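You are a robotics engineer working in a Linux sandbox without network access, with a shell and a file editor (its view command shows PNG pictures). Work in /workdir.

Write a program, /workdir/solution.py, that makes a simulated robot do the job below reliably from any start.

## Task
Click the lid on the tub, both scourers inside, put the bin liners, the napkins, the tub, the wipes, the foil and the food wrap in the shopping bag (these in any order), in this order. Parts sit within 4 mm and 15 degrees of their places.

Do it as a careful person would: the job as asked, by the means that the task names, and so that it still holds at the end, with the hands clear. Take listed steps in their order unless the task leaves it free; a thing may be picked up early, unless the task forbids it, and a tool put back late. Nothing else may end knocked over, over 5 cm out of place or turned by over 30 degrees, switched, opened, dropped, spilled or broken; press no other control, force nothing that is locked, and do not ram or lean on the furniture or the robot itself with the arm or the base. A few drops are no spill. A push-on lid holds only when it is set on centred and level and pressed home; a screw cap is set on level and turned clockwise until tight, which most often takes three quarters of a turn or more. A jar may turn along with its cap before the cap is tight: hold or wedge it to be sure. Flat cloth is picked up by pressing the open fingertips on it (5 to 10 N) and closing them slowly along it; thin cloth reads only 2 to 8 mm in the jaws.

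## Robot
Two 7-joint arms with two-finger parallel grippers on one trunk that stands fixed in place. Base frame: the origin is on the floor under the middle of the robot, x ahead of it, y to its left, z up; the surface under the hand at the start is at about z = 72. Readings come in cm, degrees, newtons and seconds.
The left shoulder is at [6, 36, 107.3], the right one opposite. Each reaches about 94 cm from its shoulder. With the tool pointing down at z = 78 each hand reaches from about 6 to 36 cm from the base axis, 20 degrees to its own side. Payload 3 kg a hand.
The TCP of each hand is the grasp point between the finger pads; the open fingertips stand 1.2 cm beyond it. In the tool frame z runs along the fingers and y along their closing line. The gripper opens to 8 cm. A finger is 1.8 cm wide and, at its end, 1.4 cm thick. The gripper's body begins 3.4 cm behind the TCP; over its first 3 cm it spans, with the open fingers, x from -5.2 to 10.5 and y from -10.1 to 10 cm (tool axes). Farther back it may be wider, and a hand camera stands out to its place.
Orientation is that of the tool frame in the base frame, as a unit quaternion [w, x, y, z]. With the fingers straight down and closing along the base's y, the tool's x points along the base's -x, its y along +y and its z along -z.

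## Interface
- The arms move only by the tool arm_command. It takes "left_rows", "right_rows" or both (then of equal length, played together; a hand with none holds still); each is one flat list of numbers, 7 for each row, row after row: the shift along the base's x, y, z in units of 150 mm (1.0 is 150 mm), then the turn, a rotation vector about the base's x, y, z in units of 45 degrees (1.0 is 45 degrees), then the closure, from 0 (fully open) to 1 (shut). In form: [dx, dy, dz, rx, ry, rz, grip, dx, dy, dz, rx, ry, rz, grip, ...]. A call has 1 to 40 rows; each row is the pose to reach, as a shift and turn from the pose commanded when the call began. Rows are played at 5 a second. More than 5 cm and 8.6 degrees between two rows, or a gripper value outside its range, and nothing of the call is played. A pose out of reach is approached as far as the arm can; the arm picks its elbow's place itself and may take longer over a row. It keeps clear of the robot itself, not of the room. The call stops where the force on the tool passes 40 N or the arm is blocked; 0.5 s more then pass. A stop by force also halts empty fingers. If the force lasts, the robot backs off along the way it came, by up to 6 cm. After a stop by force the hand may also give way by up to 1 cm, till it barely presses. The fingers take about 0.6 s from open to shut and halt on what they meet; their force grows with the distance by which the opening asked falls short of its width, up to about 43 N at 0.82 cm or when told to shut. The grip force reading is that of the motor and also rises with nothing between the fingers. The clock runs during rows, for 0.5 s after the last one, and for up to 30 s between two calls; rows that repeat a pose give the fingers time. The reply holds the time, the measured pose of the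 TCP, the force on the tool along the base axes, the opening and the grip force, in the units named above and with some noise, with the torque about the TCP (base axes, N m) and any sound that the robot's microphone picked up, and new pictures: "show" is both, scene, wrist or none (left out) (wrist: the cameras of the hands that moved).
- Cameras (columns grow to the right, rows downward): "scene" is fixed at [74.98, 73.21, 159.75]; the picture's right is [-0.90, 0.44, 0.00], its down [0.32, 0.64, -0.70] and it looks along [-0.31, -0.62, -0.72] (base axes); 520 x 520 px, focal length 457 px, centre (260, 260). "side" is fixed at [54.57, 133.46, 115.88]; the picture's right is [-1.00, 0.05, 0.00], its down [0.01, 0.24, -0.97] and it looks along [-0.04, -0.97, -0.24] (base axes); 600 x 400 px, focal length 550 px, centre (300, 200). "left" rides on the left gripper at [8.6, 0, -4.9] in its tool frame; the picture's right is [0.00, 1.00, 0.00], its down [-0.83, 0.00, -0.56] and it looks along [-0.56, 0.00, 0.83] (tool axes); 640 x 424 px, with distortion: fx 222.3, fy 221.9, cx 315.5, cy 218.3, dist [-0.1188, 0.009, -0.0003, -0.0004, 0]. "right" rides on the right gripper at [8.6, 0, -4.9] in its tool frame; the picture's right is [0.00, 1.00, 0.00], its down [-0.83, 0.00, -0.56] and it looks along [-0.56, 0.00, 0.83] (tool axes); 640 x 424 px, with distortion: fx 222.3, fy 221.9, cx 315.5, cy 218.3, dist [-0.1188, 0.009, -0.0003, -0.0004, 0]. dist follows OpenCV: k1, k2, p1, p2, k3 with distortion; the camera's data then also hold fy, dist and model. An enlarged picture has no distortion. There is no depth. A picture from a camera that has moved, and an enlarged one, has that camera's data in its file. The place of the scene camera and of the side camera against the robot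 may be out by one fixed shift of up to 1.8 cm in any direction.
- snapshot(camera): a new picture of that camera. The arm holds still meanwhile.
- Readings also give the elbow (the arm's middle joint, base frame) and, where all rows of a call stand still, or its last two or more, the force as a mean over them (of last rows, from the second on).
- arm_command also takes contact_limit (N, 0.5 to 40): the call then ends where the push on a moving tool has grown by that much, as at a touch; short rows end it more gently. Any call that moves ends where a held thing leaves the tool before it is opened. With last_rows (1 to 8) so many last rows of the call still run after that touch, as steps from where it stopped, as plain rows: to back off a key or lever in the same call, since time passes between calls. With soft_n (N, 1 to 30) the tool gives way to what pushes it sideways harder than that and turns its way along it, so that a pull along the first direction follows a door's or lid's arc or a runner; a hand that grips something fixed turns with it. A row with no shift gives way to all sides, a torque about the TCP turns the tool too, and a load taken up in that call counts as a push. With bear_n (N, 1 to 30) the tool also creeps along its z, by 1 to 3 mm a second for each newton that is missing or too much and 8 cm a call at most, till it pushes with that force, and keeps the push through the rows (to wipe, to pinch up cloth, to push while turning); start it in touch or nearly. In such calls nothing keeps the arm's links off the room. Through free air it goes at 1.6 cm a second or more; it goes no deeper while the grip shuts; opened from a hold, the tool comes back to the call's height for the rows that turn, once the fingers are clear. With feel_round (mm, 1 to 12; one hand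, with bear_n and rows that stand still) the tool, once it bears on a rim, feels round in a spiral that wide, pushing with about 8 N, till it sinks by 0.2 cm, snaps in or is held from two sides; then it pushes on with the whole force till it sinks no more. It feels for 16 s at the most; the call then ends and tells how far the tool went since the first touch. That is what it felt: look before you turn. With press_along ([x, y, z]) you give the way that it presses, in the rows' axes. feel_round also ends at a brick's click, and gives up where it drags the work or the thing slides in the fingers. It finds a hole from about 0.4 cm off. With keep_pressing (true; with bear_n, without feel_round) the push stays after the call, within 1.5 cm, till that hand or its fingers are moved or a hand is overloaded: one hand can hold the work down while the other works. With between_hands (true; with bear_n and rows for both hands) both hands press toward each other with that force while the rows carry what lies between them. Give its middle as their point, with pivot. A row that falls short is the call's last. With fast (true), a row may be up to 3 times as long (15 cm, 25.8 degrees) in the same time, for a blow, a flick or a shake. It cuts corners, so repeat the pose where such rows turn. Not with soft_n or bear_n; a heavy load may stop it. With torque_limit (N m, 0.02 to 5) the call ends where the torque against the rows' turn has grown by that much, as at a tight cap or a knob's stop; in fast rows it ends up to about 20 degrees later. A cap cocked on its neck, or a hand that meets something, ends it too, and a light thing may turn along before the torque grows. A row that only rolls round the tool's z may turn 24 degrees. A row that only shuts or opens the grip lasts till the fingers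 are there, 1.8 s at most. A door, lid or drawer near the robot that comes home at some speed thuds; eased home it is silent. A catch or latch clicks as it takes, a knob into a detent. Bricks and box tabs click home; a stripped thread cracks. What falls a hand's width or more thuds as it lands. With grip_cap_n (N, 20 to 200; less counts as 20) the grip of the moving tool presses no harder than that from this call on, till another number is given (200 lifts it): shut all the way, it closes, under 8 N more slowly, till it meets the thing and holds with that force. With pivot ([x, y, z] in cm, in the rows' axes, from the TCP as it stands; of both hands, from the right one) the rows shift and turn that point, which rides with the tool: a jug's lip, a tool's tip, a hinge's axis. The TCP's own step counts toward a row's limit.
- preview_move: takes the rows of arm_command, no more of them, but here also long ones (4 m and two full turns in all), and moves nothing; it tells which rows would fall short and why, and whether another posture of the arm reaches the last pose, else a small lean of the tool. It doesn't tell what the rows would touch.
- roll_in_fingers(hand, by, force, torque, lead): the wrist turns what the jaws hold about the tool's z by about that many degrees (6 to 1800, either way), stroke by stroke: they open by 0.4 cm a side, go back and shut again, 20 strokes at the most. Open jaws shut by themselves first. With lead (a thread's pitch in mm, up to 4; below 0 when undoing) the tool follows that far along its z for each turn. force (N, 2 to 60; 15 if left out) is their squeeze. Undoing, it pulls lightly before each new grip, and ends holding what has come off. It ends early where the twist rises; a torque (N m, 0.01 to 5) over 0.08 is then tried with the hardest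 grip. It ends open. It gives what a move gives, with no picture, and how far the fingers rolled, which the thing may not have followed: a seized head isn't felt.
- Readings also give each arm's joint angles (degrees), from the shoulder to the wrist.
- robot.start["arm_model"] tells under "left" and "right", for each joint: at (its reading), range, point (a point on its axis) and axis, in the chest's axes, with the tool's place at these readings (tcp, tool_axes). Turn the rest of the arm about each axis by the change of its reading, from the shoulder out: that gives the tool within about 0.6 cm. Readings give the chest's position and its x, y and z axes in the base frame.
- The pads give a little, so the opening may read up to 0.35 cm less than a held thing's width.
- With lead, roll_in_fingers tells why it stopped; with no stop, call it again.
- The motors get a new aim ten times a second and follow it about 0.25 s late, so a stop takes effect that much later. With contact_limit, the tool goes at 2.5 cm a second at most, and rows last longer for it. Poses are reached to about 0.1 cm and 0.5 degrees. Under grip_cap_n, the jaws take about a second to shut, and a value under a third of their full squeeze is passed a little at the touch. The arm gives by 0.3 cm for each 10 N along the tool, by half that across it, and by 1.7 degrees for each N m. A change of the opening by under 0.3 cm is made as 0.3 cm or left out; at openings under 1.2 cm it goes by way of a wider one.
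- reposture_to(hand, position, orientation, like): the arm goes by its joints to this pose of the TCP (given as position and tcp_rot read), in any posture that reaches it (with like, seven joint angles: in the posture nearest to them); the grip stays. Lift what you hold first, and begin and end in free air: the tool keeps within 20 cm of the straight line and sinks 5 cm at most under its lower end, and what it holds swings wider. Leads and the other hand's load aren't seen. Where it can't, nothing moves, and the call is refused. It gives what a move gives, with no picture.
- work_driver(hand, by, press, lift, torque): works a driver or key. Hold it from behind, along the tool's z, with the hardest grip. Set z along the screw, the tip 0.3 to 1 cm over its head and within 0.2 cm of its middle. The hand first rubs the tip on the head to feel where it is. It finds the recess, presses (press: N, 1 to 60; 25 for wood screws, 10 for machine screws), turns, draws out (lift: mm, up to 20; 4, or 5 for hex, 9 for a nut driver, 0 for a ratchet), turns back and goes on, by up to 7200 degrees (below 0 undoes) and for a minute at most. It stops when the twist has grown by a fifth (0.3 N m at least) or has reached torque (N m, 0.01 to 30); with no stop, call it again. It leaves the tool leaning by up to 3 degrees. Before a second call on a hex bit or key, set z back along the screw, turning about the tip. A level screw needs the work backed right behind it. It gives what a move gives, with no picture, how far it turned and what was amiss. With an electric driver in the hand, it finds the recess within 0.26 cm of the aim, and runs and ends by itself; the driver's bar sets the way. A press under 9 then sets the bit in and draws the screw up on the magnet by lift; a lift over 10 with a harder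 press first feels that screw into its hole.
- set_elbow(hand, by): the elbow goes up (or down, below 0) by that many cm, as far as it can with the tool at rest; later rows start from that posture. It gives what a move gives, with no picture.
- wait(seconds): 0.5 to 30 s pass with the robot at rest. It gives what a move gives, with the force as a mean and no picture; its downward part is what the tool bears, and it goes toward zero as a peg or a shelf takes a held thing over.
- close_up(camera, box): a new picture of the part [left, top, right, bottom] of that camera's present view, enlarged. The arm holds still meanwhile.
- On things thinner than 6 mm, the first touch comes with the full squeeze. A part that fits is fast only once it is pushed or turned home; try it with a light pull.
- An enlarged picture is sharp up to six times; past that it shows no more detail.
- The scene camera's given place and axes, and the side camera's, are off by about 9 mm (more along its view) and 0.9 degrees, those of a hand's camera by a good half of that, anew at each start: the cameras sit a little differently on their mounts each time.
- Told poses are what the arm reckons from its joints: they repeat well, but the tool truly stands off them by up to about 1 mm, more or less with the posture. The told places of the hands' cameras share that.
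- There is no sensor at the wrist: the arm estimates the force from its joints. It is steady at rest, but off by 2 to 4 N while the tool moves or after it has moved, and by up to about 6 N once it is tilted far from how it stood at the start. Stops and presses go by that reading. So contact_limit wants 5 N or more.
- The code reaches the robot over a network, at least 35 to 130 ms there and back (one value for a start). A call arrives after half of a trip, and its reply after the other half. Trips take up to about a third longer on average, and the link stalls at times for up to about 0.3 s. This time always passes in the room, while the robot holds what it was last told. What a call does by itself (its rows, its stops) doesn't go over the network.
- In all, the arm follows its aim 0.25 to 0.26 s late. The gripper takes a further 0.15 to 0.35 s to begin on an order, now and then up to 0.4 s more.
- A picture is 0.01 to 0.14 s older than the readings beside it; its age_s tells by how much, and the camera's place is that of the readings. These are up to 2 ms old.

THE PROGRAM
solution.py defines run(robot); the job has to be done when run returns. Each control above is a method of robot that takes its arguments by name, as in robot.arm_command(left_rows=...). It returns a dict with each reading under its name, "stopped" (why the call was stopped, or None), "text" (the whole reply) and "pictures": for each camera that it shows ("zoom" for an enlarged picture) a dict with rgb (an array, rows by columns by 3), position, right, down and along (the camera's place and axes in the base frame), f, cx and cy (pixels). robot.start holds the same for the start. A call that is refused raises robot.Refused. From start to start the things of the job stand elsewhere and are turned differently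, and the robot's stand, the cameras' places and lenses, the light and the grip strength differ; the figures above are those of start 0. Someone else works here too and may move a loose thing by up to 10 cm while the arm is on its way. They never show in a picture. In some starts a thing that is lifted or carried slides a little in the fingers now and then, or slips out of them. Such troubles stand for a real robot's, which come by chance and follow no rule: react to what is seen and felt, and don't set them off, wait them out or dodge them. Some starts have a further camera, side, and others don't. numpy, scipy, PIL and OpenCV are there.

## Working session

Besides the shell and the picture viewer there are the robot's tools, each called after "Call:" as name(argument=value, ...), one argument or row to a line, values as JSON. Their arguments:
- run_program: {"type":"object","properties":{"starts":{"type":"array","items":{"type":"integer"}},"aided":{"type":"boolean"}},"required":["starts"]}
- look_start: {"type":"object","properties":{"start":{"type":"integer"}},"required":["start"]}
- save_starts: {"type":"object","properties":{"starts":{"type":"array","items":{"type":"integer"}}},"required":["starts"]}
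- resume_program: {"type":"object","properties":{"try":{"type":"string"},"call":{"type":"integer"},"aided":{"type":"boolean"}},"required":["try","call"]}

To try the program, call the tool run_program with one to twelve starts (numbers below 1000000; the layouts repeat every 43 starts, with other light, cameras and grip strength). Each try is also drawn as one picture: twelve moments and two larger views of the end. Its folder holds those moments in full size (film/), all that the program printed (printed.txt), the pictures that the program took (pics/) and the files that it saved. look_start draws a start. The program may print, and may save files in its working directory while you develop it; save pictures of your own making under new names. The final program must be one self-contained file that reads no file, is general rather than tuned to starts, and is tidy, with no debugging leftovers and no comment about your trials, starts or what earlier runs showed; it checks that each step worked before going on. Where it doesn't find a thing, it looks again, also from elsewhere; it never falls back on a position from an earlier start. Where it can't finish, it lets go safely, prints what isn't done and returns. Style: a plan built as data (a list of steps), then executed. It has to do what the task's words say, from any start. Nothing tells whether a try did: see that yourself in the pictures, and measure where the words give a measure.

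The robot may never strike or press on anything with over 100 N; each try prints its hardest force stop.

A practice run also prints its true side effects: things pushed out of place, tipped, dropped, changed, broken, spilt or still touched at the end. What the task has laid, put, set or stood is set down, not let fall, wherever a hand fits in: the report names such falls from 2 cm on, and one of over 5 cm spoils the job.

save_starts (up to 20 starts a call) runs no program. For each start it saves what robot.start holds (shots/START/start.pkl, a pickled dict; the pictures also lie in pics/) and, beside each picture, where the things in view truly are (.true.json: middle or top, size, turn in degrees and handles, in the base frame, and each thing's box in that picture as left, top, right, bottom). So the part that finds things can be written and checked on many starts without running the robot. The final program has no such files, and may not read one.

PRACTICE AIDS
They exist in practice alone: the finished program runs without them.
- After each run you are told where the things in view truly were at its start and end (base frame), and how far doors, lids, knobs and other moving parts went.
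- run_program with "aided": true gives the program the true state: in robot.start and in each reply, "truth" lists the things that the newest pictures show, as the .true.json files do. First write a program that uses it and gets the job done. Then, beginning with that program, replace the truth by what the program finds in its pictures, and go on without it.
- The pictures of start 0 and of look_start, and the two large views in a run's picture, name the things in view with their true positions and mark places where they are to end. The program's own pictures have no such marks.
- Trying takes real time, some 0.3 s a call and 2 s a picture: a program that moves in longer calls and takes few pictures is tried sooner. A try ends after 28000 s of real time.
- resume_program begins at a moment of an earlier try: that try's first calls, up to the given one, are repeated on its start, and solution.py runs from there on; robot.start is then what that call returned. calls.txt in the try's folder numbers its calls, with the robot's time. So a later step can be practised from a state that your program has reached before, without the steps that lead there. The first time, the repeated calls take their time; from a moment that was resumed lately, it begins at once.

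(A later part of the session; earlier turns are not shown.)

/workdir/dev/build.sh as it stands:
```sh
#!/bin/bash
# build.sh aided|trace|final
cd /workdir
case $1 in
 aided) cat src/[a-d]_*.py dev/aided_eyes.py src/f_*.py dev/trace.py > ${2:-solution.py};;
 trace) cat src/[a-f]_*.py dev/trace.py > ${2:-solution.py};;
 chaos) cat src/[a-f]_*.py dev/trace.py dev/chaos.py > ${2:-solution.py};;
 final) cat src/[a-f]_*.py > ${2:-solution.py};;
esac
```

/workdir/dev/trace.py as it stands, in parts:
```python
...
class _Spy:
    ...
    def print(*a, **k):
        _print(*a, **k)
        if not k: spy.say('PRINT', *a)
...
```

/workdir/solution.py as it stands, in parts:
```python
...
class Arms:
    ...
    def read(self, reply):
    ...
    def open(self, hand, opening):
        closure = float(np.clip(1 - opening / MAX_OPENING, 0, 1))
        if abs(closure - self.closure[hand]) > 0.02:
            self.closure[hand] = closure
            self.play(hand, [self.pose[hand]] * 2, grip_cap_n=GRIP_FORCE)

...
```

```bash
cd /workdir; cp -r src /tmp/src_070; dev/build.sh final; cp solution.py dev/fallback_070.py; python3 -c "import ast;ast.parse(open('solution.py').read())"; awk 'length>120' solution.py | wc -l; grep -n "truth\|open(\|print(\|start [0-9]\|trial\|debug\|TODO" solution.py | grep -v "arms.open\|self.open"; python3 -m pyflakes solution.py 2>&1 | head; wc solution.py; cat src/c_planner.py
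```

```text
0
902:    def open(self, hand, opening):
1098:    start, trials = values, lattice(len(values))
1121:        index = np.clip(np.rint(2 * trials @ moves).astype(int) + reach, 0, 2 * reach)
1123:        tried = values + trials * strides
1878:            print(f'Set down in the bag, but not to be made out there: the {name}')
1913:            print(f'Setback: {setback}')
1961:    print('Not done: ' + '; '.join(step.title for step in undone) if undone else 'Done.')
python3.13: No module named pyflakes
 1961 10667 93493 solution.py


# --------------------------------------------------------------------------- planning

@dataclass(frozen=True)
class Grip:
    """How the hand sits on a level thing: along it, over its middle, and leaning."""
    along: float
    rise: float
    pitch: float
    tilt: float = 0.0       # how much further the hand leans once the thing is lifted

    def carrying(self, solid):
        """The grip on a level stand-in for the tilted thing, which reaches as low as its low end."""
        along, _, rise = about(1, self.tilt) @ vec(self.along, 0, self.rise)
        return Grip(along, rise + solid.size[0] / 2 * np.sin(np.radians(abs(self.tilt))), self.pitch + self.tilt)

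    def offset(self, yaw, roll):
        return about(2, yaw) @ about(0, roll) @ vec(self.along, 0, self.rise)

    def pose(self, solid, yaw, roll=0.0):
        return Pose(solid.centre + self.offset(yaw, roll), yaw, self.pitch, roll)

    def held(self, solid, pose):
        """Where the solid is with the hand at that pose."""
        return replace(solid, centre=pose.at - self.offset(pose.yaw, pose.roll), yaw=pose.yaw)


@dataclass(frozen=True, eq=False)
class Goal:
    """A place for a thing; `beside` names the things that it is meant to touch there."""
    solid: Solid
    cost: float = 0.0
    in_bag: bool = False
    beside: tuple = ()


@dataclass(frozen=True, eq=False)
class Way:
    """Four poses that lead from the travel height down to a thing or its place."""
    cost: float
    hand: str
    high: Pose
    hover: Pose
    near: Pose
    end: Pose
    opening: float
    grip: Grip = None
    goal: Goal = None

    @property
    def poses(self):
        return [self.high, self.hover, self.near, self.end]


SHIFTS = (0.0, 1.2, -1.2, 3.0, -3.0, 5.0, -5.0)
PITCHES = (0, 15, -15, 28, -28, 34, 40, 50)
ASKEW = list(product((0, 24, -24, 12, -12), (0, 12, -12)))       # turns and rolls off square to a box
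ROLLS = (0, 10, -10, 20, -20, 29, -29)
SIDESTEPS = [vec(0, 0, 0)] + [8.0 * heading(angle) for angle in range(0, 360, 45)]
# The way of the fingers that fold a handle out: distance inside its wall, height and lean of the hand.
# Close to the shoulder the hand has to lean, and so to end higher. It must not turn: a twisted strap snags.
HANDLE_LIFT = [(14.5, 100, 20), (14.5, 85.4, 20), (10, 93, 18)]
HANDLE_ENDINGS = ([(4, 97.5, 14), (-2, 98, 10), (-7, 95, 5), (-10, 91, 0), (-11, 88, 0), (-9, 102, 0)],
                  [(4, 97.5, 22), (-2, 98, 30), (-6.5, 96.8, 37), (-10, 94.5, 42), (-5, 102, 42)])


def tightness(clearance, least=0.05):
    return 4.0 * max(0.0, 1.2 - clearance) ** 2 if clearance > least else np.inf


def effort(hand, poses):
    strain = max(pose.strain(hand) for pose in poses)
    return 2.0 * strain ** 6 if strain < 1.0 else np.inf


def cheapest_first(rough, work_out, limit=np.inf):
    """Yield (cost, result) by rising cost, working out no more options than that takes.

    Rough is a list, or a rising stream, of (part of the cost, option); work_out gives (the rest, result).
    """
    heap = []
    if isinstance(rough, list):
        rough = sorted(rough, key=itemgetter(0))
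    for order, (part, option) in enumerate(chain(rough, [(np.inf, None)])):
        while heap and heap[0][0] <= part:
            yield heapq.heappop(heap)[::2]
        if part >= limit:
            return
        rest, result = work_out(option)
        if part + rest < limit:
            heapq.heappush(heap, (part + rest, order, result))


def between(start, end, spacing=3.5, angle=15.0):
    distance, turn = start.away_from(end)
    steps = int(np.ceil(max(distance / spacing, turn / angle, 1.0)))
    return [start.towards(end, (i + 1) / steps) for i in range(steps)]


class Planner:
    """Chooses hands, grips and ways that stay clear of everything the world knows of."""

    def __init__(self, world, arms):
        self.world, self.arms = world, arms

    def detour(self, hand, pose):
        distance, turn = self.arms.pose[hand].away_from(pose.wound(hand))
        return 0.004 * distance + 0.002 * turn

    def swept(self, hand, poses, opening, load=None):
        """Points of the hand, and of the (grip, solid) that it holds, at all the poses."""
        points = [part for pose in poses for part in (pose.body(hand), pose.fingers(opening))]
        if load:
            points += [load[0].held(load[1], pose).surface() for pose in poses]
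        return np.vstack(points)

    def crowding(self, points, ignored):
        """Cost of coming close to things; the bag gives a little, where nothing else will do."""
        off_bag = gap(points, [self.world.bag]) - 0.3
        return max(tightness(gap(points, self.world.obstacles('bag', *ignored))),
                   -0.3 * off_bag if 'bag' in ignored else tightness(off_bag, least=-1.6))

    def brushing(self, points):
        """Cost of coming close to the handles, which give way."""
        depth = 0.0
        for handle in self.world.handles():
            level = handle.inner(points[(points[:, 2] > handle.bottom) & (points[:, 2] < handle.top + 3)])
            depth = (handle.size[:2] / 2 + 1.0 - np.abs(level[:, :2])).min(1).max(initial=depth)
        return 0.5 * depth + 0.1 * depth ** 2

    def way_down(self, hand, end, opening, ignored, load=None):
        """The best way from the travel height to a pose near the table."""
        def work_out(option):
            step, unwind = option
            near = replace(end.raised(3.6), pitch=end.pitch + (load[0].tilt if load else 0.0))
            hover = replace(near, at=near.at + 3.6 * UP + step, yaw=near.yaw - unwind)
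            high = hover.level_with(TRAVEL_Z)
            poses = [end, near] + between(near, hover) + between(hover, high)
            cost = effort(hand, poses)
            if cost < np.inf:
                points = self.swept(hand, poses[2:], opening, load)
                cost += self.crowding(points, ignored) + 0.5 * self.brushing(end.body(hand))
                cost += 1.5 * self.brushing(self.swept(hand, [hover] + between(hover, high), opening, load))
            return cost, (high, hover, near, end)

        twist = end.twist(hand)
        unwinds = (0.0, 20 * np.sign(twist)) if abs(twist) > 135 else (0.0,)
        rough = [(0.5 * step.any() + 0.04 * abs(unwind), (step, unwind)) for step in SIDESTEPS for unwind in unwinds]
        cost, poses = next(cheapest_first(rough, work_out), (np.inf, [end] * 4))
        return Way(cost, hand, *poses, opening)

    def way_on_table(self, hand, grip, solid, end, ignored):
        """The way to take a solid from the table or to set it down there."""
        skew = 0.0 if solid.size[0] == solid.size[1] else nearest_turn(end.yaw - solid.yaw, 0, 180)
        askew = np.radians(np.hypot(skew, 0 if solid.roll else end.roll))
        width = solid.size[1] / np.cos(askew) + 1.8 * np.tan(askew)
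        body, fingers = end.body(hand), end.fingers(width)
        over_table = (fingers[:, 2].min() - TABLE_Z - 0.12) / max(0.01, np.sin(np.radians(abs(end.roll))))
        beside = gap(fingers, self.world.obstacles(*ignored))
        slack = min(1.3, (MAX_OPENING - width) / 2, beside / 2 + 0.1, over_table)
        clearance = min(gap(body, [solid]) + 0.4, body[:, 2].min() - TABLE_Z)
        cost = max(self.crowding(body, ignored), tightness(clearance)) + tightness(slack + 0.15)
        if cost == np.inf or slack < 0.25:
            return Way(np.inf, hand, *[end] * 4, width)
        way = self.way_down(hand, end, width + 2 * slack, ignored, (grip, solid))
        return replace(way, cost=way.cost + cost, grip=grip)

    def way_in_bag(self, hand, grip, solid, end):
        """The way to set a solid down in the bag: in through the middle, then aside."""
        opening = solid.size[1] + 0.7
        contents = self.world.contents()
        body, fingers = end.body(hand), end.fingers(opening)
        outline = np.vstack([body, fingers, solid.surface()])
        clearance = min(self.world.room_in_bag(outline), gap(body, contents + [solid]) + 0.2,
                        gap(fingers, contents) + 0.4, body[:, 2].min() - TABLE_Z - BAG_FLOOR)
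        if clearance < 0.05:
            return Way(np.inf, hand, *[end] * 4, opening)
        inward = (self.world.bag.centre - solid.centre) * [1, 1, 0]
        step = max((inward * part for part in (0.0, 0.15, 0.3)),
                   key=lambda step: self.world.room_in_bag(outline + step))
        clear_of = max([solid.bottom] + [other.top for other in contents])
        near = end.shifted(UP * max(2.0, clear_of + 0.8 - solid.bottom))
        hover = near.shifted(step + UP)
        high = hover.level_with(TRAVEL_Z)
        cost = tightness(clearance) + effort(hand, [high, hover, end])
        return Way(cost, hand, high, hover, near, end, opening, grip)

    def ways_to_put(self, name, hand, grip, goals):
        """Ways to set down the thing as it is held, the best first."""
        def work_out(option):
            goal, flip, roll = option
            end = grip.pose(goal.solid, goal.solid.yaw + flip, roll).wound(hand)
            if end.strain(hand) > 1.0:
                return np.inf, None
            if goal.in_bag:
                way = self.way_in_bag(hand, grip, goal.solid, end)
            else:
                way = self.way_on_table(hand, grip, goal.solid, end, (name,) + goal.beside)
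            return way.cost + self.detour(hand, end), replace(way, goal=goal)

        rough = [(goal.cost + 0.01 * abs(roll), (goal, flip, roll))
                 for goal, flip in product(goals, (0, 180))
                 for roll in (ROLLS if goal.solid.roll and goal.in_bag else (0,))]
        return (replace(way, cost=cost) for cost, way in cheapest_first(rough, work_out))

    def ways_to_take(self, name, solid, exact=False, like=None, limit=np.inf):
        """Ways to take the thing, the best first; `like` keeps to the grip of an earlier way.

        A thing taken askew stays partly so in the jaws, which will not do where its place is to be exact.
        """
        def work_out(option):
            hand, grip, yaw, roll, skew = option
            end = replace(grip.pose(solid, yaw, roll), yaw=yaw + skew).wound(hand)
            if end.strain(hand) > 1.0:
                return np.inf, None
            way = self.way_on_table(hand, grip, solid, end, ignored)
            return way.cost + self.detour(hand, end), way

        kind, is_round = KINDS[name], name in SCOURERS
        ignored = (name, 'bag') if self.world.is_on_wall(solid) else (name,)
        yaws = range(0, 360, 30) if is_round else (solid.yaw, solid.yaw + 180)
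        shifts = [shift for shift in SHIFTS if abs(shift) <= max(solid.size[0] / 2 - 2.45, 0)]
        pitches = [pitch for pitch in PITCHES if pitch >= 0 or solid.size[0] / 2 < CAMERA_AT[0]]
        styles = [(0.0, 0, kind.tilt), (0.0, 0, -kind.tilt)] if kind.tilt else list(product(shifts, pitches, (0.0,)))
        twists = [(0, 0)] if exact or is_round or kind.tilt else ASKEW
        if solid.roll:
            twists = list(product((0,) if exact else (0, 24, -24), ROLLS))
        rough = []
        for hand, (shift, pitch, tilt), (skew, roll) in product(SHOULDERS, styles, twists):
            askew = np.hypot(skew, 0 if solid.roll else roll)
            grip = Grip(shift, solid.size[2] / 2 - kind.depth + 0.3 * bool(askew), pitch, tilt)
            if like is None or (hand, grip) == (like.hand, like.grip):
                cost = 0.04 * abs(pitch) + 0.03 * abs(roll) + (0.3 + 0.75 * kind.fins) * abs(shift) + 0.15 * askew
                rough += [(cost + 0.3 * (hand != self.arms.working), (hand, grip, yaw, roll, skew)) for yaw in yaws]
        return cheapest_first(rough, work_out, limit)

    def first_followable(self, ways, lead=()):
        """The first way that the arm can really follow; ways like a refused one are passed over."""
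        refused = []
        for way in islice(ways, 60):
            if any(way.hand == other.hand and way.end.is_near(other.end, 8.0, 15.0) for other in refused):
                continue
            if self.arms.can_follow(way.hand, [*lead, *way.poses]):
                return way
            refused.append(way)
            if len(refused) == 6:
                break
        return None

    def transfer(self, name, goals, limit=np.inf, like=None):
        """The best way to take the thing such that it can go on to a goal, or None."""
        @lru_cache(maxsize=None)
        def onward(hand, grip):
            put = next(self.ways_to_put(name, hand, grip.carrying(solid), goals), None)
            return put.cost if put else np.inf

        solid, bound = self.world.loose[name], like.cost + 1.5 if like else limit
        takes = self.ways_to_take(name, solid, any(goal.in_bag or goal.beside for goal in goals), like, bound)
        for cost, take in islice(cheapest_first(takes, lambda way: (onward(way.hand, way.grip), way), bound), 12):
            if self.arms.can_follow(take.hand, take.poses) and self.first_followable(
                    self.ways_to_put(name, take.hand, take.grip.carrying(solid), goals), take.poses + [take.high]):
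                return replace(take, cost=cost)
        return self.transfer(name, goals, limit) if like else None

    def placement(self, name, hand, grip, goals):
        return self.first_followable(self.ways_to_put(name, hand, grip, goals))

    def ways_straight_down(self, name, solid, hands, depth):
        """Upright ways onto the middle of the solid, the best first."""
        grip = Grip(0.0, solid.size[2] / 2 - depth, 0.0)
        ends = [(hand, grip.pose(solid, solid.yaw + flip).wound(hand)) for hand in hands for flip in (0, 180)]
        ways = [self.way_on_table(hand, grip, solid, end, (name,)) for hand, end in ends if end.strain(hand) < 1]
        return sorted((way for way in ways if way.cost < np.inf),
                      key=lambda way: way.cost + self.detour(way.hand, way.end))

    def bag_goals(self, name, anywhere=False):
        """Steady places in the bag near the thing's slot."""
        solid, (x, y, yaw, height) = KINDS[name].at(0, 0, 0), SLOTS[name]
        xs, ys, turns = (0, 0.8, -0.8), (0, 0.8, -0.8), (0, 7, -7)
        places = [(x + dx, y + dy, yaw + turn) for dx, dy, turn in product(xs, ys, turns)]
        if anywhere:
            places = product(np.arange(-4.5, 5, 1.5), np.arange(-9, 9.1, 1.5), range(0, 180, 15))
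        goals = []
        for u, v, angle in places:
            there = self.world.from_bag(replace(solid, centre=vec(u, v, 0), yaw=angle))
            clearance = self.world.room_in_bag(there.surface(50.0))
            if clearance < 0.2:
                continue
            there, margin = self.world.rested_in_bag(there, 1.8 if KINDS[name].tilt else 0.35)
            over = max(0.0, there.bottom - TABLE_Z - BAG_FLOOR - height)
            off = np.hypot(u - x, v - y) + 0.1 * abs(nearest_turn(angle, yaw, 180) - yaw)
            cost = min(1.2 * off, 3.0) + over + tightness(margin / 1.6)
            if cost < np.inf and there.top < self.world.bag.top - 1:
                goals.append(Goal(there, cost, in_bag=True))
        return sorted(goals, key=lambda goal: goal.cost)[:60]

    def is_handy(self, name, solid, hand):
        """Whether that hand can come straight down on the solid with room to spare."""
        return any(way.cost < 1.5 and way.end.strain(hand) < 0.8
                   for way in self.ways_straight_down(name, solid, [hand], KINDS[name].depth))

    def free_spots(self, name, solid, hands):
        """Places on the table, near where the solid is, that are handy for one of the hands."""
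        def work_out(there):
            free = (self.world.on_table(there, 2.5)
                    and gap(there.surface(), self.world.obstacles(name)) > 2.5
                    and any(self.is_handy(name, there, hand) for hand in hands))
            return (0.0 if free else np.inf), there

        table = self.world.table
        xs, ys = (np.arange(-half + 6, half - 5, 4.0) for half in table.size[:2] / 2)
        rough = []
        for x, y, yaw in product(xs, ys, range(0, 180, 30)):
            there = replace(solid, centre=table.outer([x, y, solid.size[2] / 2]), yaw=yaw)
            rough.append((0.04 * np.linalg.norm((there.centre - solid.centre)[:2]), there))
        return [Goal(there, cost) for cost, there in islice(cheapest_first(rough, work_out), 80)]

    def pushing_pose(self, name, side, turn, pitch):
        """The pose and opening that push the thing towards that side: from behind, or from inside the tub."""
        solid = self.world.loose[name]
        depth, face = solid.size[1::-1] if side % 180 else solid.size[:2]
        height = solid.size[2] * 0.85 if solid.roll else max(2.3, solid.size[2] * 0.6)
        pose = Pose(solid.centre, solid.yaw + turn, pitch).level_with(TABLE_Z + height)
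        if name == 'tub' and not self.world.seated and turn % 180:
            return pose.shifted(0.022 * pitch * heading(pose.yaw) - 0.3 * UP), 3.4
        opening = 0.5 if (turn - side) % 180 else min(4.8, face - 3.0)
        fingers, direction = pose.fingers(opening), heading(solid.yaw + side)
        ahead = (fingers[fingers[:, 2] < solid.top + 0.4] - pose.at) @ direction
        return pose.shifted(-(depth / 2 + ahead.max(initial=0.0) + 0.25) * direction), opening

    def shove(self, name):
        """A way down to the thing and a push that makes it easier to take, or None."""
        world, solid = self.world, self.world.loose[name]

        @lru_cache(maxsize=None)
        def onward(side, length):
            there = solid.shifted(length * heading(solid.yaw + side))
            outline = there.surface(1.5)
            if length and not (world.on_table(there, 1.0) and gap(outline, [world.bag] + world.furniture()) > 0.2):
                return np.inf
            jostling = max(0.0, 0.5 - gap(outline, world.others(name)))
            return 2.0 * jostling + next(self.ways_to_take(name, there), (np.inf,))[0]

        def work_out(option):
            hand, end, opening, side, length = option
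            push, body = length * heading(solid.yaw + side), end.body(hand)
            points = np.vstack([body, end.fingers(opening)])
            passed = np.vstack([points + push * part for part in (0.0, 0.5, 1.0)] + [points + push + 6 * UP])
            cost = effort(hand, [end.shifted(push)]) + 0.3 * self.crowding(passed, (name,))
            cost += 0.3 * tightness(min(body[:, 2].min() - TABLE_Z - 0.3, gap(body, [solid])))
            if cost == np.inf or not onward(side, length) < onward(0, 0.0) - 1.0:
                return np.inf, None
            way = self.way_down(hand, end, opening, (name,))
            return cost + 0.5 * way.cost + onward(side, length), (way, push)

        rough = []
        for side, turn, pitch in product(range(0, 360, 90), range(0, 360, 90), (0, 15, -15, 25, -25, 35)):
            end, opening = self.pushing_pose(name, side, turn, pitch)
            for hand, length in product(SHOULDERS, (4.0, 6.0, 8.5, 11.5)):
                if end.strain(hand) < 1.0:
                    cost = 0.02 * abs(pitch) + 0.15 * length + 1.5 * (opening < 1)
                    rough.append((cost, (hand, end.wound(hand), opening, side, length)))
        for _, (way, push) in islice(cheapest_first(rough, work_out), 8):
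            if self.arms.can_follow(way.hand, way.poses + [way.end.shifted(push)]):
                return way, push
        return None

    def handle_arc(self, wall):
        """A hand and the poses that swing the handle of that wall from over the opening to outside."""
        bag = replace(self.world.bag, yaw=self.world.bag.yaw + 90 - 90 * wall)
        rough = []
        for hand, side, pitch, (cost, ending) in product(SHOULDERS, (1, -1), (0, 20, -20), enumerate(HANDLE_ENDINGS)):
            start = Pose(bag.centre, bag.yaw + 90 * side, pitch, 20 * side).wound(hand)
            poses = [replace(start, at=bag.outer([x - bag.size[0] / 2, 0, z - bag.centre[2]]), roll=lean * side)
                     for x, z, lean in HANDLE_LIFT + ending]
            rough.append((cost + effort(hand, poses) + 0.1 * abs(pitch) + self.detour(hand, poses[0]), (hand, poses)))
        options = (option for _, option in cheapest_first(rough, lambda option: (0.0, option)))
        return next((option for option in options if self.arms.can_follow(*option)), None)

    def viewpoint(self, target, height, slant, avoid):
        """A hand and a pose that look down at the target, away from earlier camera places."""
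        rough = []
        for hand, back, yaw in product(SHOULDERS, (0.15, 0.3, 0.45, 0.6), range(0, 360, 30)):
            camera = vec(target[0], target[1], TABLE_Z + height) - back * height * heading(yaw)
            pose = Pose(camera - about(2, yaw) @ FINGERS_DOWN @ CAMERA_AT, yaw).wound(hand)
            cost = effort(hand, [pose]) + 4 * abs(back - slant) + 2 * self.detour(hand, pose)
            cost += 0.3 * (hand != self.arms.working)
            cost += sum(0.15 * max(0.0, 20.0 - np.linalg.norm(camera - other)) for other in avoid)
            rough.append((cost, (hand, pose, camera)))

        def work_out(option):
            hand, pose, camera = option
            cost = 0.0
            if self.world.table:
                cost += tightness(gap(pose.body(hand), self.world.furniture()) - 2.0)
            if self.world.bag and self.world.bag.distance(target) > 0:
                sight = camera + np.linspace(0, 0.9, 30)[:, None] * (target - camera)
                cost += 1.5 * max(0.0, 2.0 - gap(sight, [self.world.bag]))
                cost += 0.4 * max(0.0, 2.0 - gap(sight, self.world.handles()))
            return cost, (hand, pose)

        options = (option for _, option in islice(cheapest_first(rough, work_out), 8))
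        return next(((hand, pose) for hand, pose in options if self.arms.can_follow(hand, [pose])), None)

    def is_clear(self, hand, start, end, load):
        """Whether the hand may go straight from one pose to the other."""
        poses = between(start, end)
        points = self.swept(hand, poses, self.arms.width(hand), load and (load.grip, load.solid))
        return (effort(hand, poses) < np.inf and gap(points, self.world.obstacles()) > 1.0
                and gap(points, self.world.handles()) > 0.5)
```

Call:
run_program(
  starts=[30,31,32,33,34,35,36,37,38,39,40,41],
  aided=false,
)

```text
start 30: the program ran to its end; ended at 525 s after 386 calls; force stops 0; side effects: none; picture: runs/071_start30/film.png
truly, at the start (base frame, cm): tub middle [51.7, -1.5, 73.0], turned 8.0 degrees; steel scourer middle [47.1, 9.3, 73.7], turned -84.0 degrees; steel scourer middle [49.3, 22.5, 73.7], turned -108.0 degrees; tub lid middle [59.4, 17.9, 73.4], turned -9.0 degrees; bin liners middle [79.7, -10.6, 74.6], turned 95.0 degrees; shopping bag middle [52.5, -24.0, 79.2]; napkins middle [83.3, -39.8, 74.1], turned 166.0 degrees; wipes middle [73.3, -68.4, 73.6], turned -36.0 degrees; foil middle [43.2, -56.4, 74.1], turned -97.0 degrees; food wrap middle [60.7, -54.3, 74.1], turned -175.0 degrees
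truly, at the end (base frame, cm): tub middle [53.8, -24.8, 81.1], turned -139.0 degrees; steel scourer middle [52.0, -26.7, 82.0], turned 108.0 degrees; steel scourer middle [55.7, -23.5, 82.2], turned -105.0 degrees; tub lid middle [53.8, -25.1, 82.9], turned -139.0 degrees; bin liners middle [48.1, -15.1, 74.6], turned 133.0 degrees; shopping bag middle [51.7, -24.0, 79.3]; napkins middle [55.5, -21.3, 78.3]; wipes middle [52.2, -28.9, 77.8]; foil middle [51.4, -22.8, 74.2], turned -139.0 degrees; food wrap middle [52.4, -31.4, 74.2], turned 128.0 degrees
Done.

start 31: the program ran to its end; ended at 531 s after 417 calls; force stops 0; side effects: none; picture: runs/071_start31/film.png
truly, at the start (base frame, cm): tub middle [56.3, 19.7, 73.0], turned -171.0 degrees; steel scourer middle [50.5, 28.0, 73.7], turned -127.0 degrees; steel scourer middle [78.8, 24.0, 73.7], turned -48.0 degrees; tub lid middle [71.7, 36.3, 73.4], turned 176.0 degrees; bin liners middle [89.7, 33.1, 74.6], turned -63.0 degrees; shopping bag middle [62.4, -4.0, 79.2]; napkins middle [78.5, -50.1, 74.1], turned 0.0 degrees; wipes middle [81.1, -24.7, 73.6], turned -95.0 degrees; foil middle [52.8, -36.3, 74.1], turned -97.0 degrees; food wrap middle [65.4, -31.7, 74.1], turned 174.0 degrees
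truly, at the end (base frame, cm): tub middle [64.2, -5.4, 81.0], turned 33.0 degrees; steel scourer middle [62.2, -7.0, 82.0], turned 57.0 degrees; steel scourer middle [66.3, -4.3, 82.1], turned 75.0 degrees; tub lid middle [64.3, -5.6, 82.8], turned 33.0 degrees; bin liners middle [58.8, 4.9, 74.6], turned -46.0 degrees; shopping bag middle [61.8, -4.1, 79.3]; napkins middle [65.4, -0.8, 78.3]; wipes middle [62.4, -8.7, 77.8]; foil middle [61.8, -2.9, 74.2], turned -138.0 degrees; food wrap middle [62.4, -11.2, 74.2], turned 128.0 degrees
Done.

start 32: the program ran to its end; ended at 491 s after 379 calls; force stops 0; side effects: none; picture: runs/071_start32/film.png
truly, at the start (base frame, cm): tub middle [70.3, 23.7, 73.0], turned -31.0 degrees; steel scourer middle [57.9, 18.5, 73.7], turned -107.0 degrees; steel scourer middle [48.3, 30.1, 73.7], turned -166.0 degrees; tub lid middle [52.0, 39.5, 73.4], turned 32.0 degrees; bin liners middle [70.6, 5.7, 74.6], turned 110.0 degrees; shopping bag middle [52.4, -9.0, 79.2]; napkins middle [82.1, -25.3, 74.1], turned 110.0 degrees; wipes middle [62.3, -32.9, 73.6], turned -75.0 degrees; foil middle [47.3, -44.1, 74.1], turned 96.0 degrees; food wrap middle [62.6, -51.7, 74.1], turned 17.0 degrees
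truly, at the end (base frame, cm): tub middle [53.7, -9.9, 81.1], turned 42.0 degrees; steel scourer middle [55.6, -8.6, 82.2], turned -37.0 degrees; steel scourer middle [51.9, -11.8, 82.0], turned 169.0 degrees; tub lid middle [53.8, -10.2, 82.9], turned 42.0 degrees; bin liners middle [49.0, -1.2, 74.6], turned -46.0 degrees; shopping bag middle [51.7, -8.9, 79.3]; napkins middle [55.2, -6.4, 78.3]; wipes middle [52.6, -13.8, 77.8]; foil middle [51.6, -7.8, 74.2], turned -137.0 degrees; food wrap middle [52.7, -15.9, 74.2], turned 129.0 degrees
Done.

start 33: the program ran to its end; ended at 447 s after 341 calls; force stops 0; side effects: none; picture: runs/071_start33/film.png
truly, at the start (base frame, cm): tub middle [38.2, 4.9, 73.0], turned 119.0 degrees; steel scourer middle [52.1, 9.5, 73.7], turned -3.0 degrees; steel scourer middle [37.9, 16.6, 73.7], turned -94.0 degrees; tub lid middle [71.3, 5.7, 73.4], turned 80.0 degrees; bin liners middle [71.2, -8.8, 74.6], turned 49.0 degrees; shopping bag middle [47.4, -19.0, 79.2]; napkins middle [52.6, -47.8, 74.1], turned -139.0 degrees; wipes middle [52.2, -70.3, 73.6], turned -176.0 degrees; foil middle [35.5, -48.0, 74.1], turned -87.0 degrees; food wrap middle [42.5, -62.7, 74.1], turned -1.0 degrees
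truly, at the end (base frame, cm): tub middle [48.6, -19.7, 81.0], turned 39.0 degrees; steel scourer middle [46.8, -21.6, 81.9], turned -85.0 degrees; steel scourer middle [50.5, -18.5, 82.2], turned 118.0 degrees; tub lid middle [48.7, -19.9, 82.8], turned 39.0 degrees; bin liners middle [44.0, -10.7, 74.6], turned -46.0 degrees; shopping bag middle [46.7, -19.0, 79.3]; napkins middle [49.9, -15.4, 78.3]; wipes middle [47.2, -23.4, 77.8]; foil middle [46.5, -17.8, 74.2], turned -138.0 degrees; food wrap middle [47.4, -26.2, 74.2], turned -51.0 degrees
Done.

start 34: the program ran to its end; ended at 502 s after 392 calls; force stops 0; side effects: none; picture: runs/071_start34/film.png
truly, at the start (base frame, cm): tub middle [60.8, 14.9, 73.0], turned 8.0 degrees; steel scourer middle [45.7, 37.9, 73.7], turned 80.0 degrees; steel scourer middle [44.8, 23.7, 73.7], turned -18.0 degrees; tub lid middle [60.0, 27.0, 73.4], turned -114.0 degrees; bin liners middle [76.8, 15.0, 74.6], turned -71.0 degrees; shopping bag middle [57.4, -9.0, 79.2]; napkins middle [80.4, -33.2, 74.1], turned -7.0 degrees; wipes middle [72.3, -49.3, 73.6], turned 121.0 degrees; foil middle [47.0, -46.2, 74.1], turned -76.0 degrees; food wrap middle [58.3, -42.8, 74.1], turned 174.0 degrees
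truly, at the end (base frame, cm): tub middle [58.5, -9.6, 81.0], turned 41.0 degrees; steel scourer middle [60.3, -8.2, 82.2], turned 52.0 degrees; steel scourer middle [56.6, -11.4, 81.9], turned -36.0 degrees; tub lid middle [58.5, -9.8, 82.9], turned -139.0 degrees; bin liners middle [54.0, -1.2, 74.6], turned -46.0 degrees; shopping bag middle [56.7, -9.0, 79.3]; napkins middle [60.8, -5.4, 78.3]; wipes middle [57.1, -13.5, 77.8]; foil middle [56.1, -8.0, 74.2], turned 40.0 degrees; food wrap middle [57.3, -16.3, 74.2], turned 129.0 degrees
Done.

start 35: the program ran to its end; ended at 545 s after 427 calls; force stops 0; side effects: none; picture: runs/071_start35/film.png
truly, at the start (base frame, cm): tub middle [59.9, 22.6, 73.0], turned 25.0 degrees; steel scourer middle [48.8, 27.0, 73.7], turned 130.0 degrees; steel scourer middle [76.2, 42.5, 73.7], turned 133.0 degrees; tub lid middle [63.7, 42.8, 73.4], turned -148.0 degrees; bin liners middle [73.4, 28.4, 74.6], turned 130.0 degrees; shopping bag middle [57.4, 1.0, 79.2]; napkins middle [59.7, -23.3, 74.1], turned -35.0 degrees; wipes middle [79.5, -44.2, 73.6], turned 66.0 degrees; foil middle [46.4, -31.3, 74.1], turned -82.0 degrees; food wrap middle [62.3, -43.2, 74.1], turned -16.0 degrees
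truly, at the end (base frame, cm): tub middle [59.0, -1.8, 81.0], turned -141.0 degrees; steel scourer middle [60.9, -0.6, 82.2], turned -107.0 degrees; steel scourer middle [57.0, -3.6, 81.9], turned 73.0 degrees; tub lid middle [59.0, -2.0, 82.8], turned 39.0 degrees; bin liners middle [54.3, 7.1, 74.6], turned -47.0 degrees; shopping bag middle [57.1, -1.1, 79.3]; napkins middle [61.0, 2.4, 78.3]; wipes middle [57.3, -5.5, 77.8]; foil middle [56.7, 0.1, 74.1], turned 40.0 degrees; food wrap middle [57.3, -8.0, 74.2], turned -52.0 degrees
Done.

start 36: the program ran to its end; ended at 469 s after 375 calls; force stops 0; side effects: none; picture: runs/071_start36/film.png
truly, at the start (base frame, cm): tub middle [52.5, -6.0, 73.0], turned -51.0 degrees; steel scourer middle [40.8, -5.4, 73.7], turned 83.0 degrees; steel scourer middle [64.3, 12.0, 73.7], turned -10.0 degrees; tub lid middle [40.9, 13.5, 73.4], turned 9.0 degrees; bin liners middle [64.7, -9.2, 74.6], turned -34.0 degrees; shopping bag middle [47.5, -29.0, 79.2]; napkins middle [71.1, -38.8, 74.1], turned 73.0 degrees; wipes middle [58.8, -78.7, 73.6], turned 7.0 degrees; foil middle [36.3, -65.8, 74.1], turned -94.0 degrees; food wrap middle [45.0, -68.1, 74.1], turned -173.0 degrees
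truly, at the end (base frame, cm): tub middle [48.7, -30.0, 81.1], turned 40.0 degrees; steel scourer middle [46.8, -31.8, 81.9], turned -173.0 degrees; steel scourer middle [50.7, -28.7, 82.2], turned 52.0 degrees; tub lid middle [48.7, -30.2, 82.8], turned 40.0 degrees; bin liners middle [43.7, -20.9, 74.6], turned 135.0 degrees; shopping bag middle [46.8, -28.9, 79.3]; napkins middle [50.7, -25.6, 78.3]; wipes middle [47.3, -33.8, 77.8]; foil middle [46.7, -28.2, 74.2], turned -139.0 degrees; food wrap middle [47.4, -36.3, 74.2], turned 129.0 degrees
Done.

start 37: the program ran to its end; ended at 485 s after 383 calls; force stops 0; side effects: none; picture: runs/071_start37/film.png
truly, at the start (base frame, cm): tub middle [49.3, 20.4, 73.0], turned 24.0 degrees; steel scourer middle [44.5, 33.8, 73.7], turned 16.0 degrees; steel scourer middle [42.6, 43.0, 73.7], turned 119.0 degrees; tub lid middle [66.3, 24.0, 73.4], turned -178.0 degrees; bin liners middle [34.2, 22.8, 74.6], turned -84.0 degrees; shopping bag middle [42.4, -4.0, 79.2]; napkins middle [56.5, -25.9, 74.1], turned -176.0 degrees; wipes middle [68.2, -39.7, 73.6], turned 85.0 degrees; foil middle [33.5, -38.6, 74.1], turned 93.0 degrees; food wrap middle [41.7, -39.5, 74.1], turned -174.0 degrees
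truly, at the end (base frame, cm): tub middle [44.1, -5.3, 81.0], turned -144.0 degrees; steel scourer middle [42.1, -7.0, 81.9], turned -153.0 degrees; steel scourer middle [46.0, -4.1, 82.1], turned -55.0 degrees; tub lid middle [44.1, -5.5, 82.8], turned 36.0 degrees; bin liners middle [38.7, 3.9, 74.6], turned -46.0 degrees; shopping bag middle [41.7, -4.0, 79.3]; napkins middle [45.0, -0.9, 78.3]; wipes middle [42.3, -8.7, 77.8]; foil middle [41.6, -2.9, 74.2], turned 42.0 degrees; food wrap middle [42.2, -11.6, 74.2], turned -51.0 degrees
Setback: the tub slipped out
Done.

start 38: the program ran to its end; ended at 555 s after 394 calls; force stops 0; side effects: none; picture: runs/071_start38/film.png
truly, at the start (base frame, cm): tub middle [43.1, 12.1, 73.0], turned 23.0 degrees; steel scourer middle [57.8, 3.0, 73.7], turned 45.0 degrees; steel scourer middle [30.3, 13.7, 73.7], turned -59.0 degrees; tub lid middle [56.5, 27.0, 73.4], turned 38.0 degrees; bin liners middle [77.0, 5.7, 74.6], turned -172.0 degrees; shopping bag middle [42.4, -14.0, 79.2]; napkins middle [71.2, -36.4, 74.1], turned 43.0 degrees; wipes middle [53.4, -60.5, 73.6], turned 73.0 degrees; foil middle [29.8, -49.8, 74.1], turned -93.0 degrees; food wrap middle [43.1, -44.5, 74.1], turned -146.0 degrees
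truly, at the end (base frame, cm): tub middle [43.6, -14.9, 81.0], turned -142.0 degrees; steel scourer middle [45.6, -13.7, 82.2], turned -155.0 degrees; steel scourer middle [41.7, -16.7, 81.9], turned 95.0 degrees; tub lid middle [43.7, -15.1, 82.8], turned -142.0 degrees; bin liners middle [36.6, -4.9, 74.6], turned -45.0 degrees; shopping bag middle [41.8, -14.2, 79.3]; napkins middle [45.3, -10.7, 78.3]; wipes middle [42.2, -18.6, 77.8]; foil middle [41.6, -12.8, 74.2], turned 41.0 degrees; food wrap middle [42.4, -20.8, 74.2], turned -52.0 degrees
Done.

start 39: the program ran to its end; ended at 494 s after 387 calls; force stops 0; side effects: none; picture: runs/071_start39/film.png
truly, at the start (base frame, cm): tub middle [67.6, 39.8, 73.0], turned -93.0 degrees; steel scourer middle [46.0, 38.8, 73.7], turned 109.0 degrees; steel scourer middle [45.7, 30.0, 73.7], turned 59.0 degrees; tub lid middle [49.6, 49.3, 73.4], turned 92.0 degrees; bin liners middle [66.4, 28.1, 74.6], turned 88.0 degrees; shopping bag middle [57.4, 6.0, 79.2]; napkins middle [76.5, -8.4, 74.1], turned 171.0 degrees; wipes middle [79.4, -31.3, 73.6], turned -91.0 degrees; foil middle [48.5, -34.2, 74.1], turned -88.0 degrees; food wrap middle [60.5, -28.8, 74.1], turned 174.0 degrees
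truly, at the end (base frame, cm): tub middle [58.6, 5.3, 81.1], turned 42.0 degrees; steel scourer middle [56.7, 3.4, 82.0], turned -59.0 degrees; steel scourer middle [60.4, 6.7, 82.3], turned 165.0 degrees; tub lid middle [58.6, 5.1, 82.9], turned -138.0 degrees; bin liners middle [53.9, 14.2, 74.6], turned -45.0 degrees; shopping bag middle [56.8, 6.1, 79.3]; napkins middle [60.2, 8.7, 78.3]; wipes middle [57.3, 1.4, 77.8]; foil middle [56.5, 7.1, 74.2], turned -140.0 degrees; food wrap middle [57.7, -1.1, 74.2], turned 128.0 degrees
Done.

start 40: the program ran to its end; ended at 459 s after 375 calls; force stops 0; side effects: none; picture: runs/071_start40/film.png
truly, at the start (base frame, cm): tub middle [61.1, 19.8, 73.0], turned 126.0 degrees; steel scourer middle [75.7, 25.8, 73.7], turned -134.0 degrees; steel scourer middle [50.3, 16.4, 73.7], turned 61.0 degrees; tub lid middle [51.4, 44.6, 73.4], turned 121.0 degrees; bin liners middle [80.7, 5.4, 74.6], turned 73.0 degrees; shopping bag middle [52.4, -4.0, 79.2]; napkins middle [69.6, -31.0, 74.1], turned 96.0 degrees; wipes middle [83.9, -42.2, 73.6], turned -55.0 degrees; foil middle [41.1, -39.2, 74.1], turned -98.0 degrees; food wrap middle [58.2, -49.5, 74.1], turned -9.0 degrees
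truly, at the end (base frame, cm): tub middle [53.9, -4.4, 81.1], turned -141.0 degrees; steel scourer middle [55.8, -3.2, 82.2], turned -40.0 degrees; steel scourer middle [52.0, -6.2, 82.0], turned -175.0 degrees; tub lid middle [53.9, -4.6, 82.9], turned -141.0 degrees; bin liners middle [48.7, 3.9, 74.6], turned -45.0 degrees; shopping bag middle [51.8, -3.9, 79.3]; napkins middle [55.6, -0.5, 78.3]; wipes middle [52.0, -8.4, 77.8]; foil middle [51.7, -2.8, 74.1], turned -138.0 degrees; food wrap middle [52.5, -11.1, 74.2], turned -51.0 degrees
Done.

start 41: the program ran to its end; ended at 598 s after 424 calls; force stops 0; side effects: none; picture: runs/071_start41/film.png
truly, at the start (base frame, cm): tub middle [71.1, 22.3, 73.0], turned 65.0 degrees; steel scourer middle [57.9, 43.4, 73.7], turned -118.0 degrees; steel scourer middle [40.8, 40.4, 73.7], turned 74.0 degrees; tub lid middle [75.0, 40.7, 73.4], turned 76.0 degrees; bin liners middle [49.1, 34.4, 74.6], turned -9.0 degrees; shopping bag middle [52.4, 6.0, 79.2]; napkins middle [67.2, -19.6, 74.1], turned -163.0 degrees; wipes middle [62.0, -41.3, 73.6], turned -5.0 degrees; foil middle [42.2, -23.1, 74.1], turned -91.0 degrees; food wrap middle [52.2, -25.7, 74.1], turned -168.0 degrees
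truly, at the end (base frame, cm): tub middle [53.4, 5.6, 81.1], turned -138.0 degrees; steel scourer middle [55.1, 7.0, 82.3], turned 77.0 degrees; steel scourer middle [51.5, 3.7, 81.9], turned -100.0 degrees; tub lid middle [53.4, 5.4, 82.9], turned -137.0 degrees; bin liners middle [48.8, 14.0, 74.6], turned -45.0 degrees; shopping bag middle [51.8, 6.1, 79.3]; napkins middle [55.5, 9.7, 78.3]; wipes middle [52.5, 1.4, 77.8]; foil middle [51.5, 7.0, 74.2], turned -137.0 degrees; food wrap middle [53.0, -0.3, 74.2], turned -52.0 degrees
Setback: there is no way into the bag for the food wrap in this grip
Done.
```

```bash
cd /workdir; cat > /tmp/end.py <<'E'
import numpy as np
D={30:([53.8,-24.8,81.1],-139,[52.0,-26.7,82.0],[55.7,-23.5,82.2],[53.8,-25.1,82.9],-139,[52.5,-24.0],[51.7,-24.0],[[48.1,-15.1,74.6],[55.5,-21.3,78.3],[52.2,-28.9,77.8],[51.4,-22.8,74.2],[52.4,-31.4,74.2]]),
31:([64.2,-5.4,81.0],33,[62.2,-7.0,82.0],[66.3,-4.3,82.1],[64.3,-5.6,82.8],33,[62.4,-4],[61.8,-4.1],[[58.8,4.9,74.6],[65.4,-.8,78.3],[62.4,-8.7,77.8],[61.8,-2.9,74.2],[62.4,-11.2,74.2]]),
32:([53.7,-9.9,81.1],42,[55.6,-8.6,82.2],[51.9,-11.8,82.0],[53.8,-10.2,82.9],42,[52.4,-9],[51.7,-8.9],[[49.0,-1.2,74.6],[55.2,-6.4,78.3],[52.6,-13.8,77.8],[51.6,-7.8,74.2],[52.7,-15.9,74.2]]),
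33:([48.6,-19.7,81.0],39,[46.8,-21.6,81.9],[50.5,-18.5,82.2],[48.7,-19.9,82.8],39,[47.4,-19],[46.7,-19],[[44.0,-10.7,74.6],[49.9,-15.4,78.3],[47.2,-23.4,77.8],[46.5,-17.8,74.2],[47.4,-26.2,74.2]]),
34:([58.5,-9.6,81.0],41,[60.3,-8.2,82.2],[56.6,-11.4,81.9],[58.5,-9.8,82.9],-139,[57.4,-9],[56.7,-9],[[54.0,-1.2,74.6],[60.8,-5.4,78.3],[57.1,-13.5,77.8],[56.1,-8.0,74.2],[57.3,-16.3,74.2]]),
35:([59.0,-1.8,81.0],-141,[60.9,-.6,82.2],[57.0,-3.6,81.9],[59.0,-2.0,82.8],39,[57.4,1],[57.1,-1.1],[[54.3,7.1,74.6],[61.0,2.4,78.3],[57.3,-5.5,77.8],[56.7,.1,74.1],[57.3,-8.0,74.2]]),
36:([48.7,-30.0,81.1],40,[46.8,-31.8,81.9],[50.7,-28.7,82.2],[48.7,-30.2,82.8],40,[47.5,-29],[46.8,-28.9],[[43.7,-20.9,74.6],[50.7,-25.6,78.3],[47.3,-33.8,77.8],[46.7,-28.2,74.2],[47.4,-36.3,74.2]]),
37:([44.1,-5.3,81.0],-144,[42.1,-7.0,81.9],[46.0,-4.1,82.1],[44.1,-5.5,82.8],36,[42.4,-4],[41.7,-4],[[38.7,3.9,74.6],[45.0,-.9,78.3],[42.3,-8.7,77.8],[41.6,-2.9,74.2],[42.2,-11.6,74.2]]),
38:([43.6,-14.9,81.0],-142,[45.6,-13.7,82.2],[41.7,-16.7,81.9],[43.7,-15.1,82.8],-142,[42.4,-14],[41.8,-14.2],[[36.6,-4.9,74.6],[45.3,-10.7,78.3],[42.2,-18.6,77.8],[41.6,-12.8,74.2],[42.4,-20.8,74.2]]),
39:([58.6,5.3,81.1],42,[56.7,3.4,82.0],[60.4,6.7,82.3],[58.6,5.1,82.9],-138,[57.4,6],[56.8,6.1],[[53.9,14.2,74.6],[60.2,8.7,78.3],[57.3,1.4,77.8],[56.5,7.1,74.2],[57.7,-1.1,74.2]]),
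40:([53.9,-4.4,81.1],-141,[55.8,-3.2,82.2],[52.0,-6.2,82.0],[53.9,-4.6,82.9],-141,[52.4,-4],[51.8,-3.9],[[48.7,3.9,74.6],[55.6,-.5,78.3],[52.0,-8.4,77.8],[51.7,-2.8,74.1],[52.5,-11.1,74.2]]),
41:([53.4,5.6,81.1],-138,[55.1,7.0,82.3],[51.5,3.7,81.9],[53.4,5.4,82.9],-137,[52.4,6],[51.8,6.1],[[48.8,14.0,74.6],[55.5,9.7,78.3],[52.5,1.4,77.8],[51.5,7.0,74.2],[53.0,-.3,74.2]])}
for k,(t,ty,a,b,l,ly,b0,b1,rest) in D.items():
    t,a,b,l=map(np.array,(t,a,b,l)); x=(a-b)/np.linalg.norm(a-b); m=(a+b)/2
    up=m-t; up-=x*(up@x); up/=np.linalg.norm(up)
    lo=l-t; side=np.linalg.norm(lo-up*(lo@up))
    R=np.array(rest+[list(t)])
    print(k,'lid height %.2f aside %.2f turn %d'%(lo@up,side,abs((ly-ty+90)%180-90)),'| scourers along %.2f %.2f height %.2f'%((a-t)@x,(b-t)@x,(m-t)@up),
      '| max off bag middle x %.1f y %.1f, top z %.1f | bag moved %.1f'%(*np.abs(R[:,:2]-b1).max(0),R[:,2].max(),np.linalg.norm(np.subtract(b0,b1))))
E
python3 /tmp/end.py; ls runs/071_start37 runs/071_start37/film; python3 - <<'E'
import cv2,numpy as np,glob
L=[]
for s in range(30,42):
    im=cv2.imread(f'/workdir/runs/071_start{s}/film.png'); F=sorted(glob.glob(f'/workdir/runs/071_start{s}/film/*'))
    x=cv2.resize(im[400:600,1020:1220],(320,320),interpolation=cv2.INTER_CUBIC)
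    full=[f for f in F if f.endswith('.png') or f.endswith('.jpg')]
    cv2.putText(x,str(s),(4,20),0,.7,(0,255,255),2); L.append(x)
cv2.imwrite('/tmp/a.png',np.vstack([np.hstack(L[i:i+4]) for i in (0,4,8)]))
E
```

```text
30 lid height 1.81 aside 0.26 turn 0 | scourers along 2.57 -2.33 height 1.04 | max off bag middle x 3.8 y 8.9, top z 81.1 | bag moved 0.8
31 lid height 1.81 aside 0.18 turn 0 | scourers along 2.53 -2.38 height 1.08 | max off bag middle x 3.6 y 9.0, top z 81.0 | bag moved 0.6
32 lid height 1.82 aside 0.17 turn 0 | scourers along 2.33 -2.57 height 1.04 | max off bag middle x 3.5 y 7.7, top z 81.1 | bag moved 0.7
33 lid height 1.79 aside 0.29 turn 0 | scourers along 2.54 -2.30 height 1.10 | max off bag middle x 3.2 y 8.3, top z 81.0 | bag moved 0.7
34 lid height 1.91 aside 0.06 turn 0 | scourers along 2.35 -2.55 height 1.06 | max off bag middle x 4.1 y 7.8, top z 81.0 | bag moved 0.7
35 lid height 1.80 aside 0.19 turn 0 | scourers along 2.31 -2.62 height 1.08 | max off bag middle x 3.9 y 8.2, top z 81.0 | bag moved 2.1
36 lid height 1.69 aside 0.24 turn 0 | scourers along 2.55 -2.44 height 0.98 | max off bag middle x 3.9 y 8.0, top z 81.1 | bag moved 0.7
37 lid height 1.80 aside 0.15 turn 0 | scourers along 2.58 -2.28 height 1.02 | max off bag middle x 3.3 y 7.9, top z 81.0 | bag moved 0.7
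38 lid height 1.80 aside 0.24 turn 0 | scourers along 2.39 -2.54 height 1.09 | max off bag middle x 5.2 y 9.3, top z 81.0 | bag moved 0.6
39 lid height 1.81 aside 0.11 turn 0 | scourers along 2.62 -2.34 height 1.07 | max off bag middle x 3.4 y 8.1, top z 81.1 | bag moved 0.6
40 lid height 1.79 aside 0.26 turn 0 | scourers along 2.28 -2.57 height 1.03 | max off bag middle x 3.8 y 7.8, top z 81.1 | bag moved 0.6
41 lid height 1.81 aside 0.06 turn 1 | scourers along 2.29 -2.61 height 1.02 | max off bag middle x 3.7 y 7.9, top z 81.1 | bag moved 0.6
runs/071_start37:
calls.txt
film
film.png
pics
printed.txt
solution.py

runs/071_start37/film:
00_0s.png
01_31s.png
02_60s.png
03_81s.png
04_106s.png
05_133s.png
06_158s.png
07_201s.png
08_251s.png
09_316s.png
10_394s.png
11_485s.png
```

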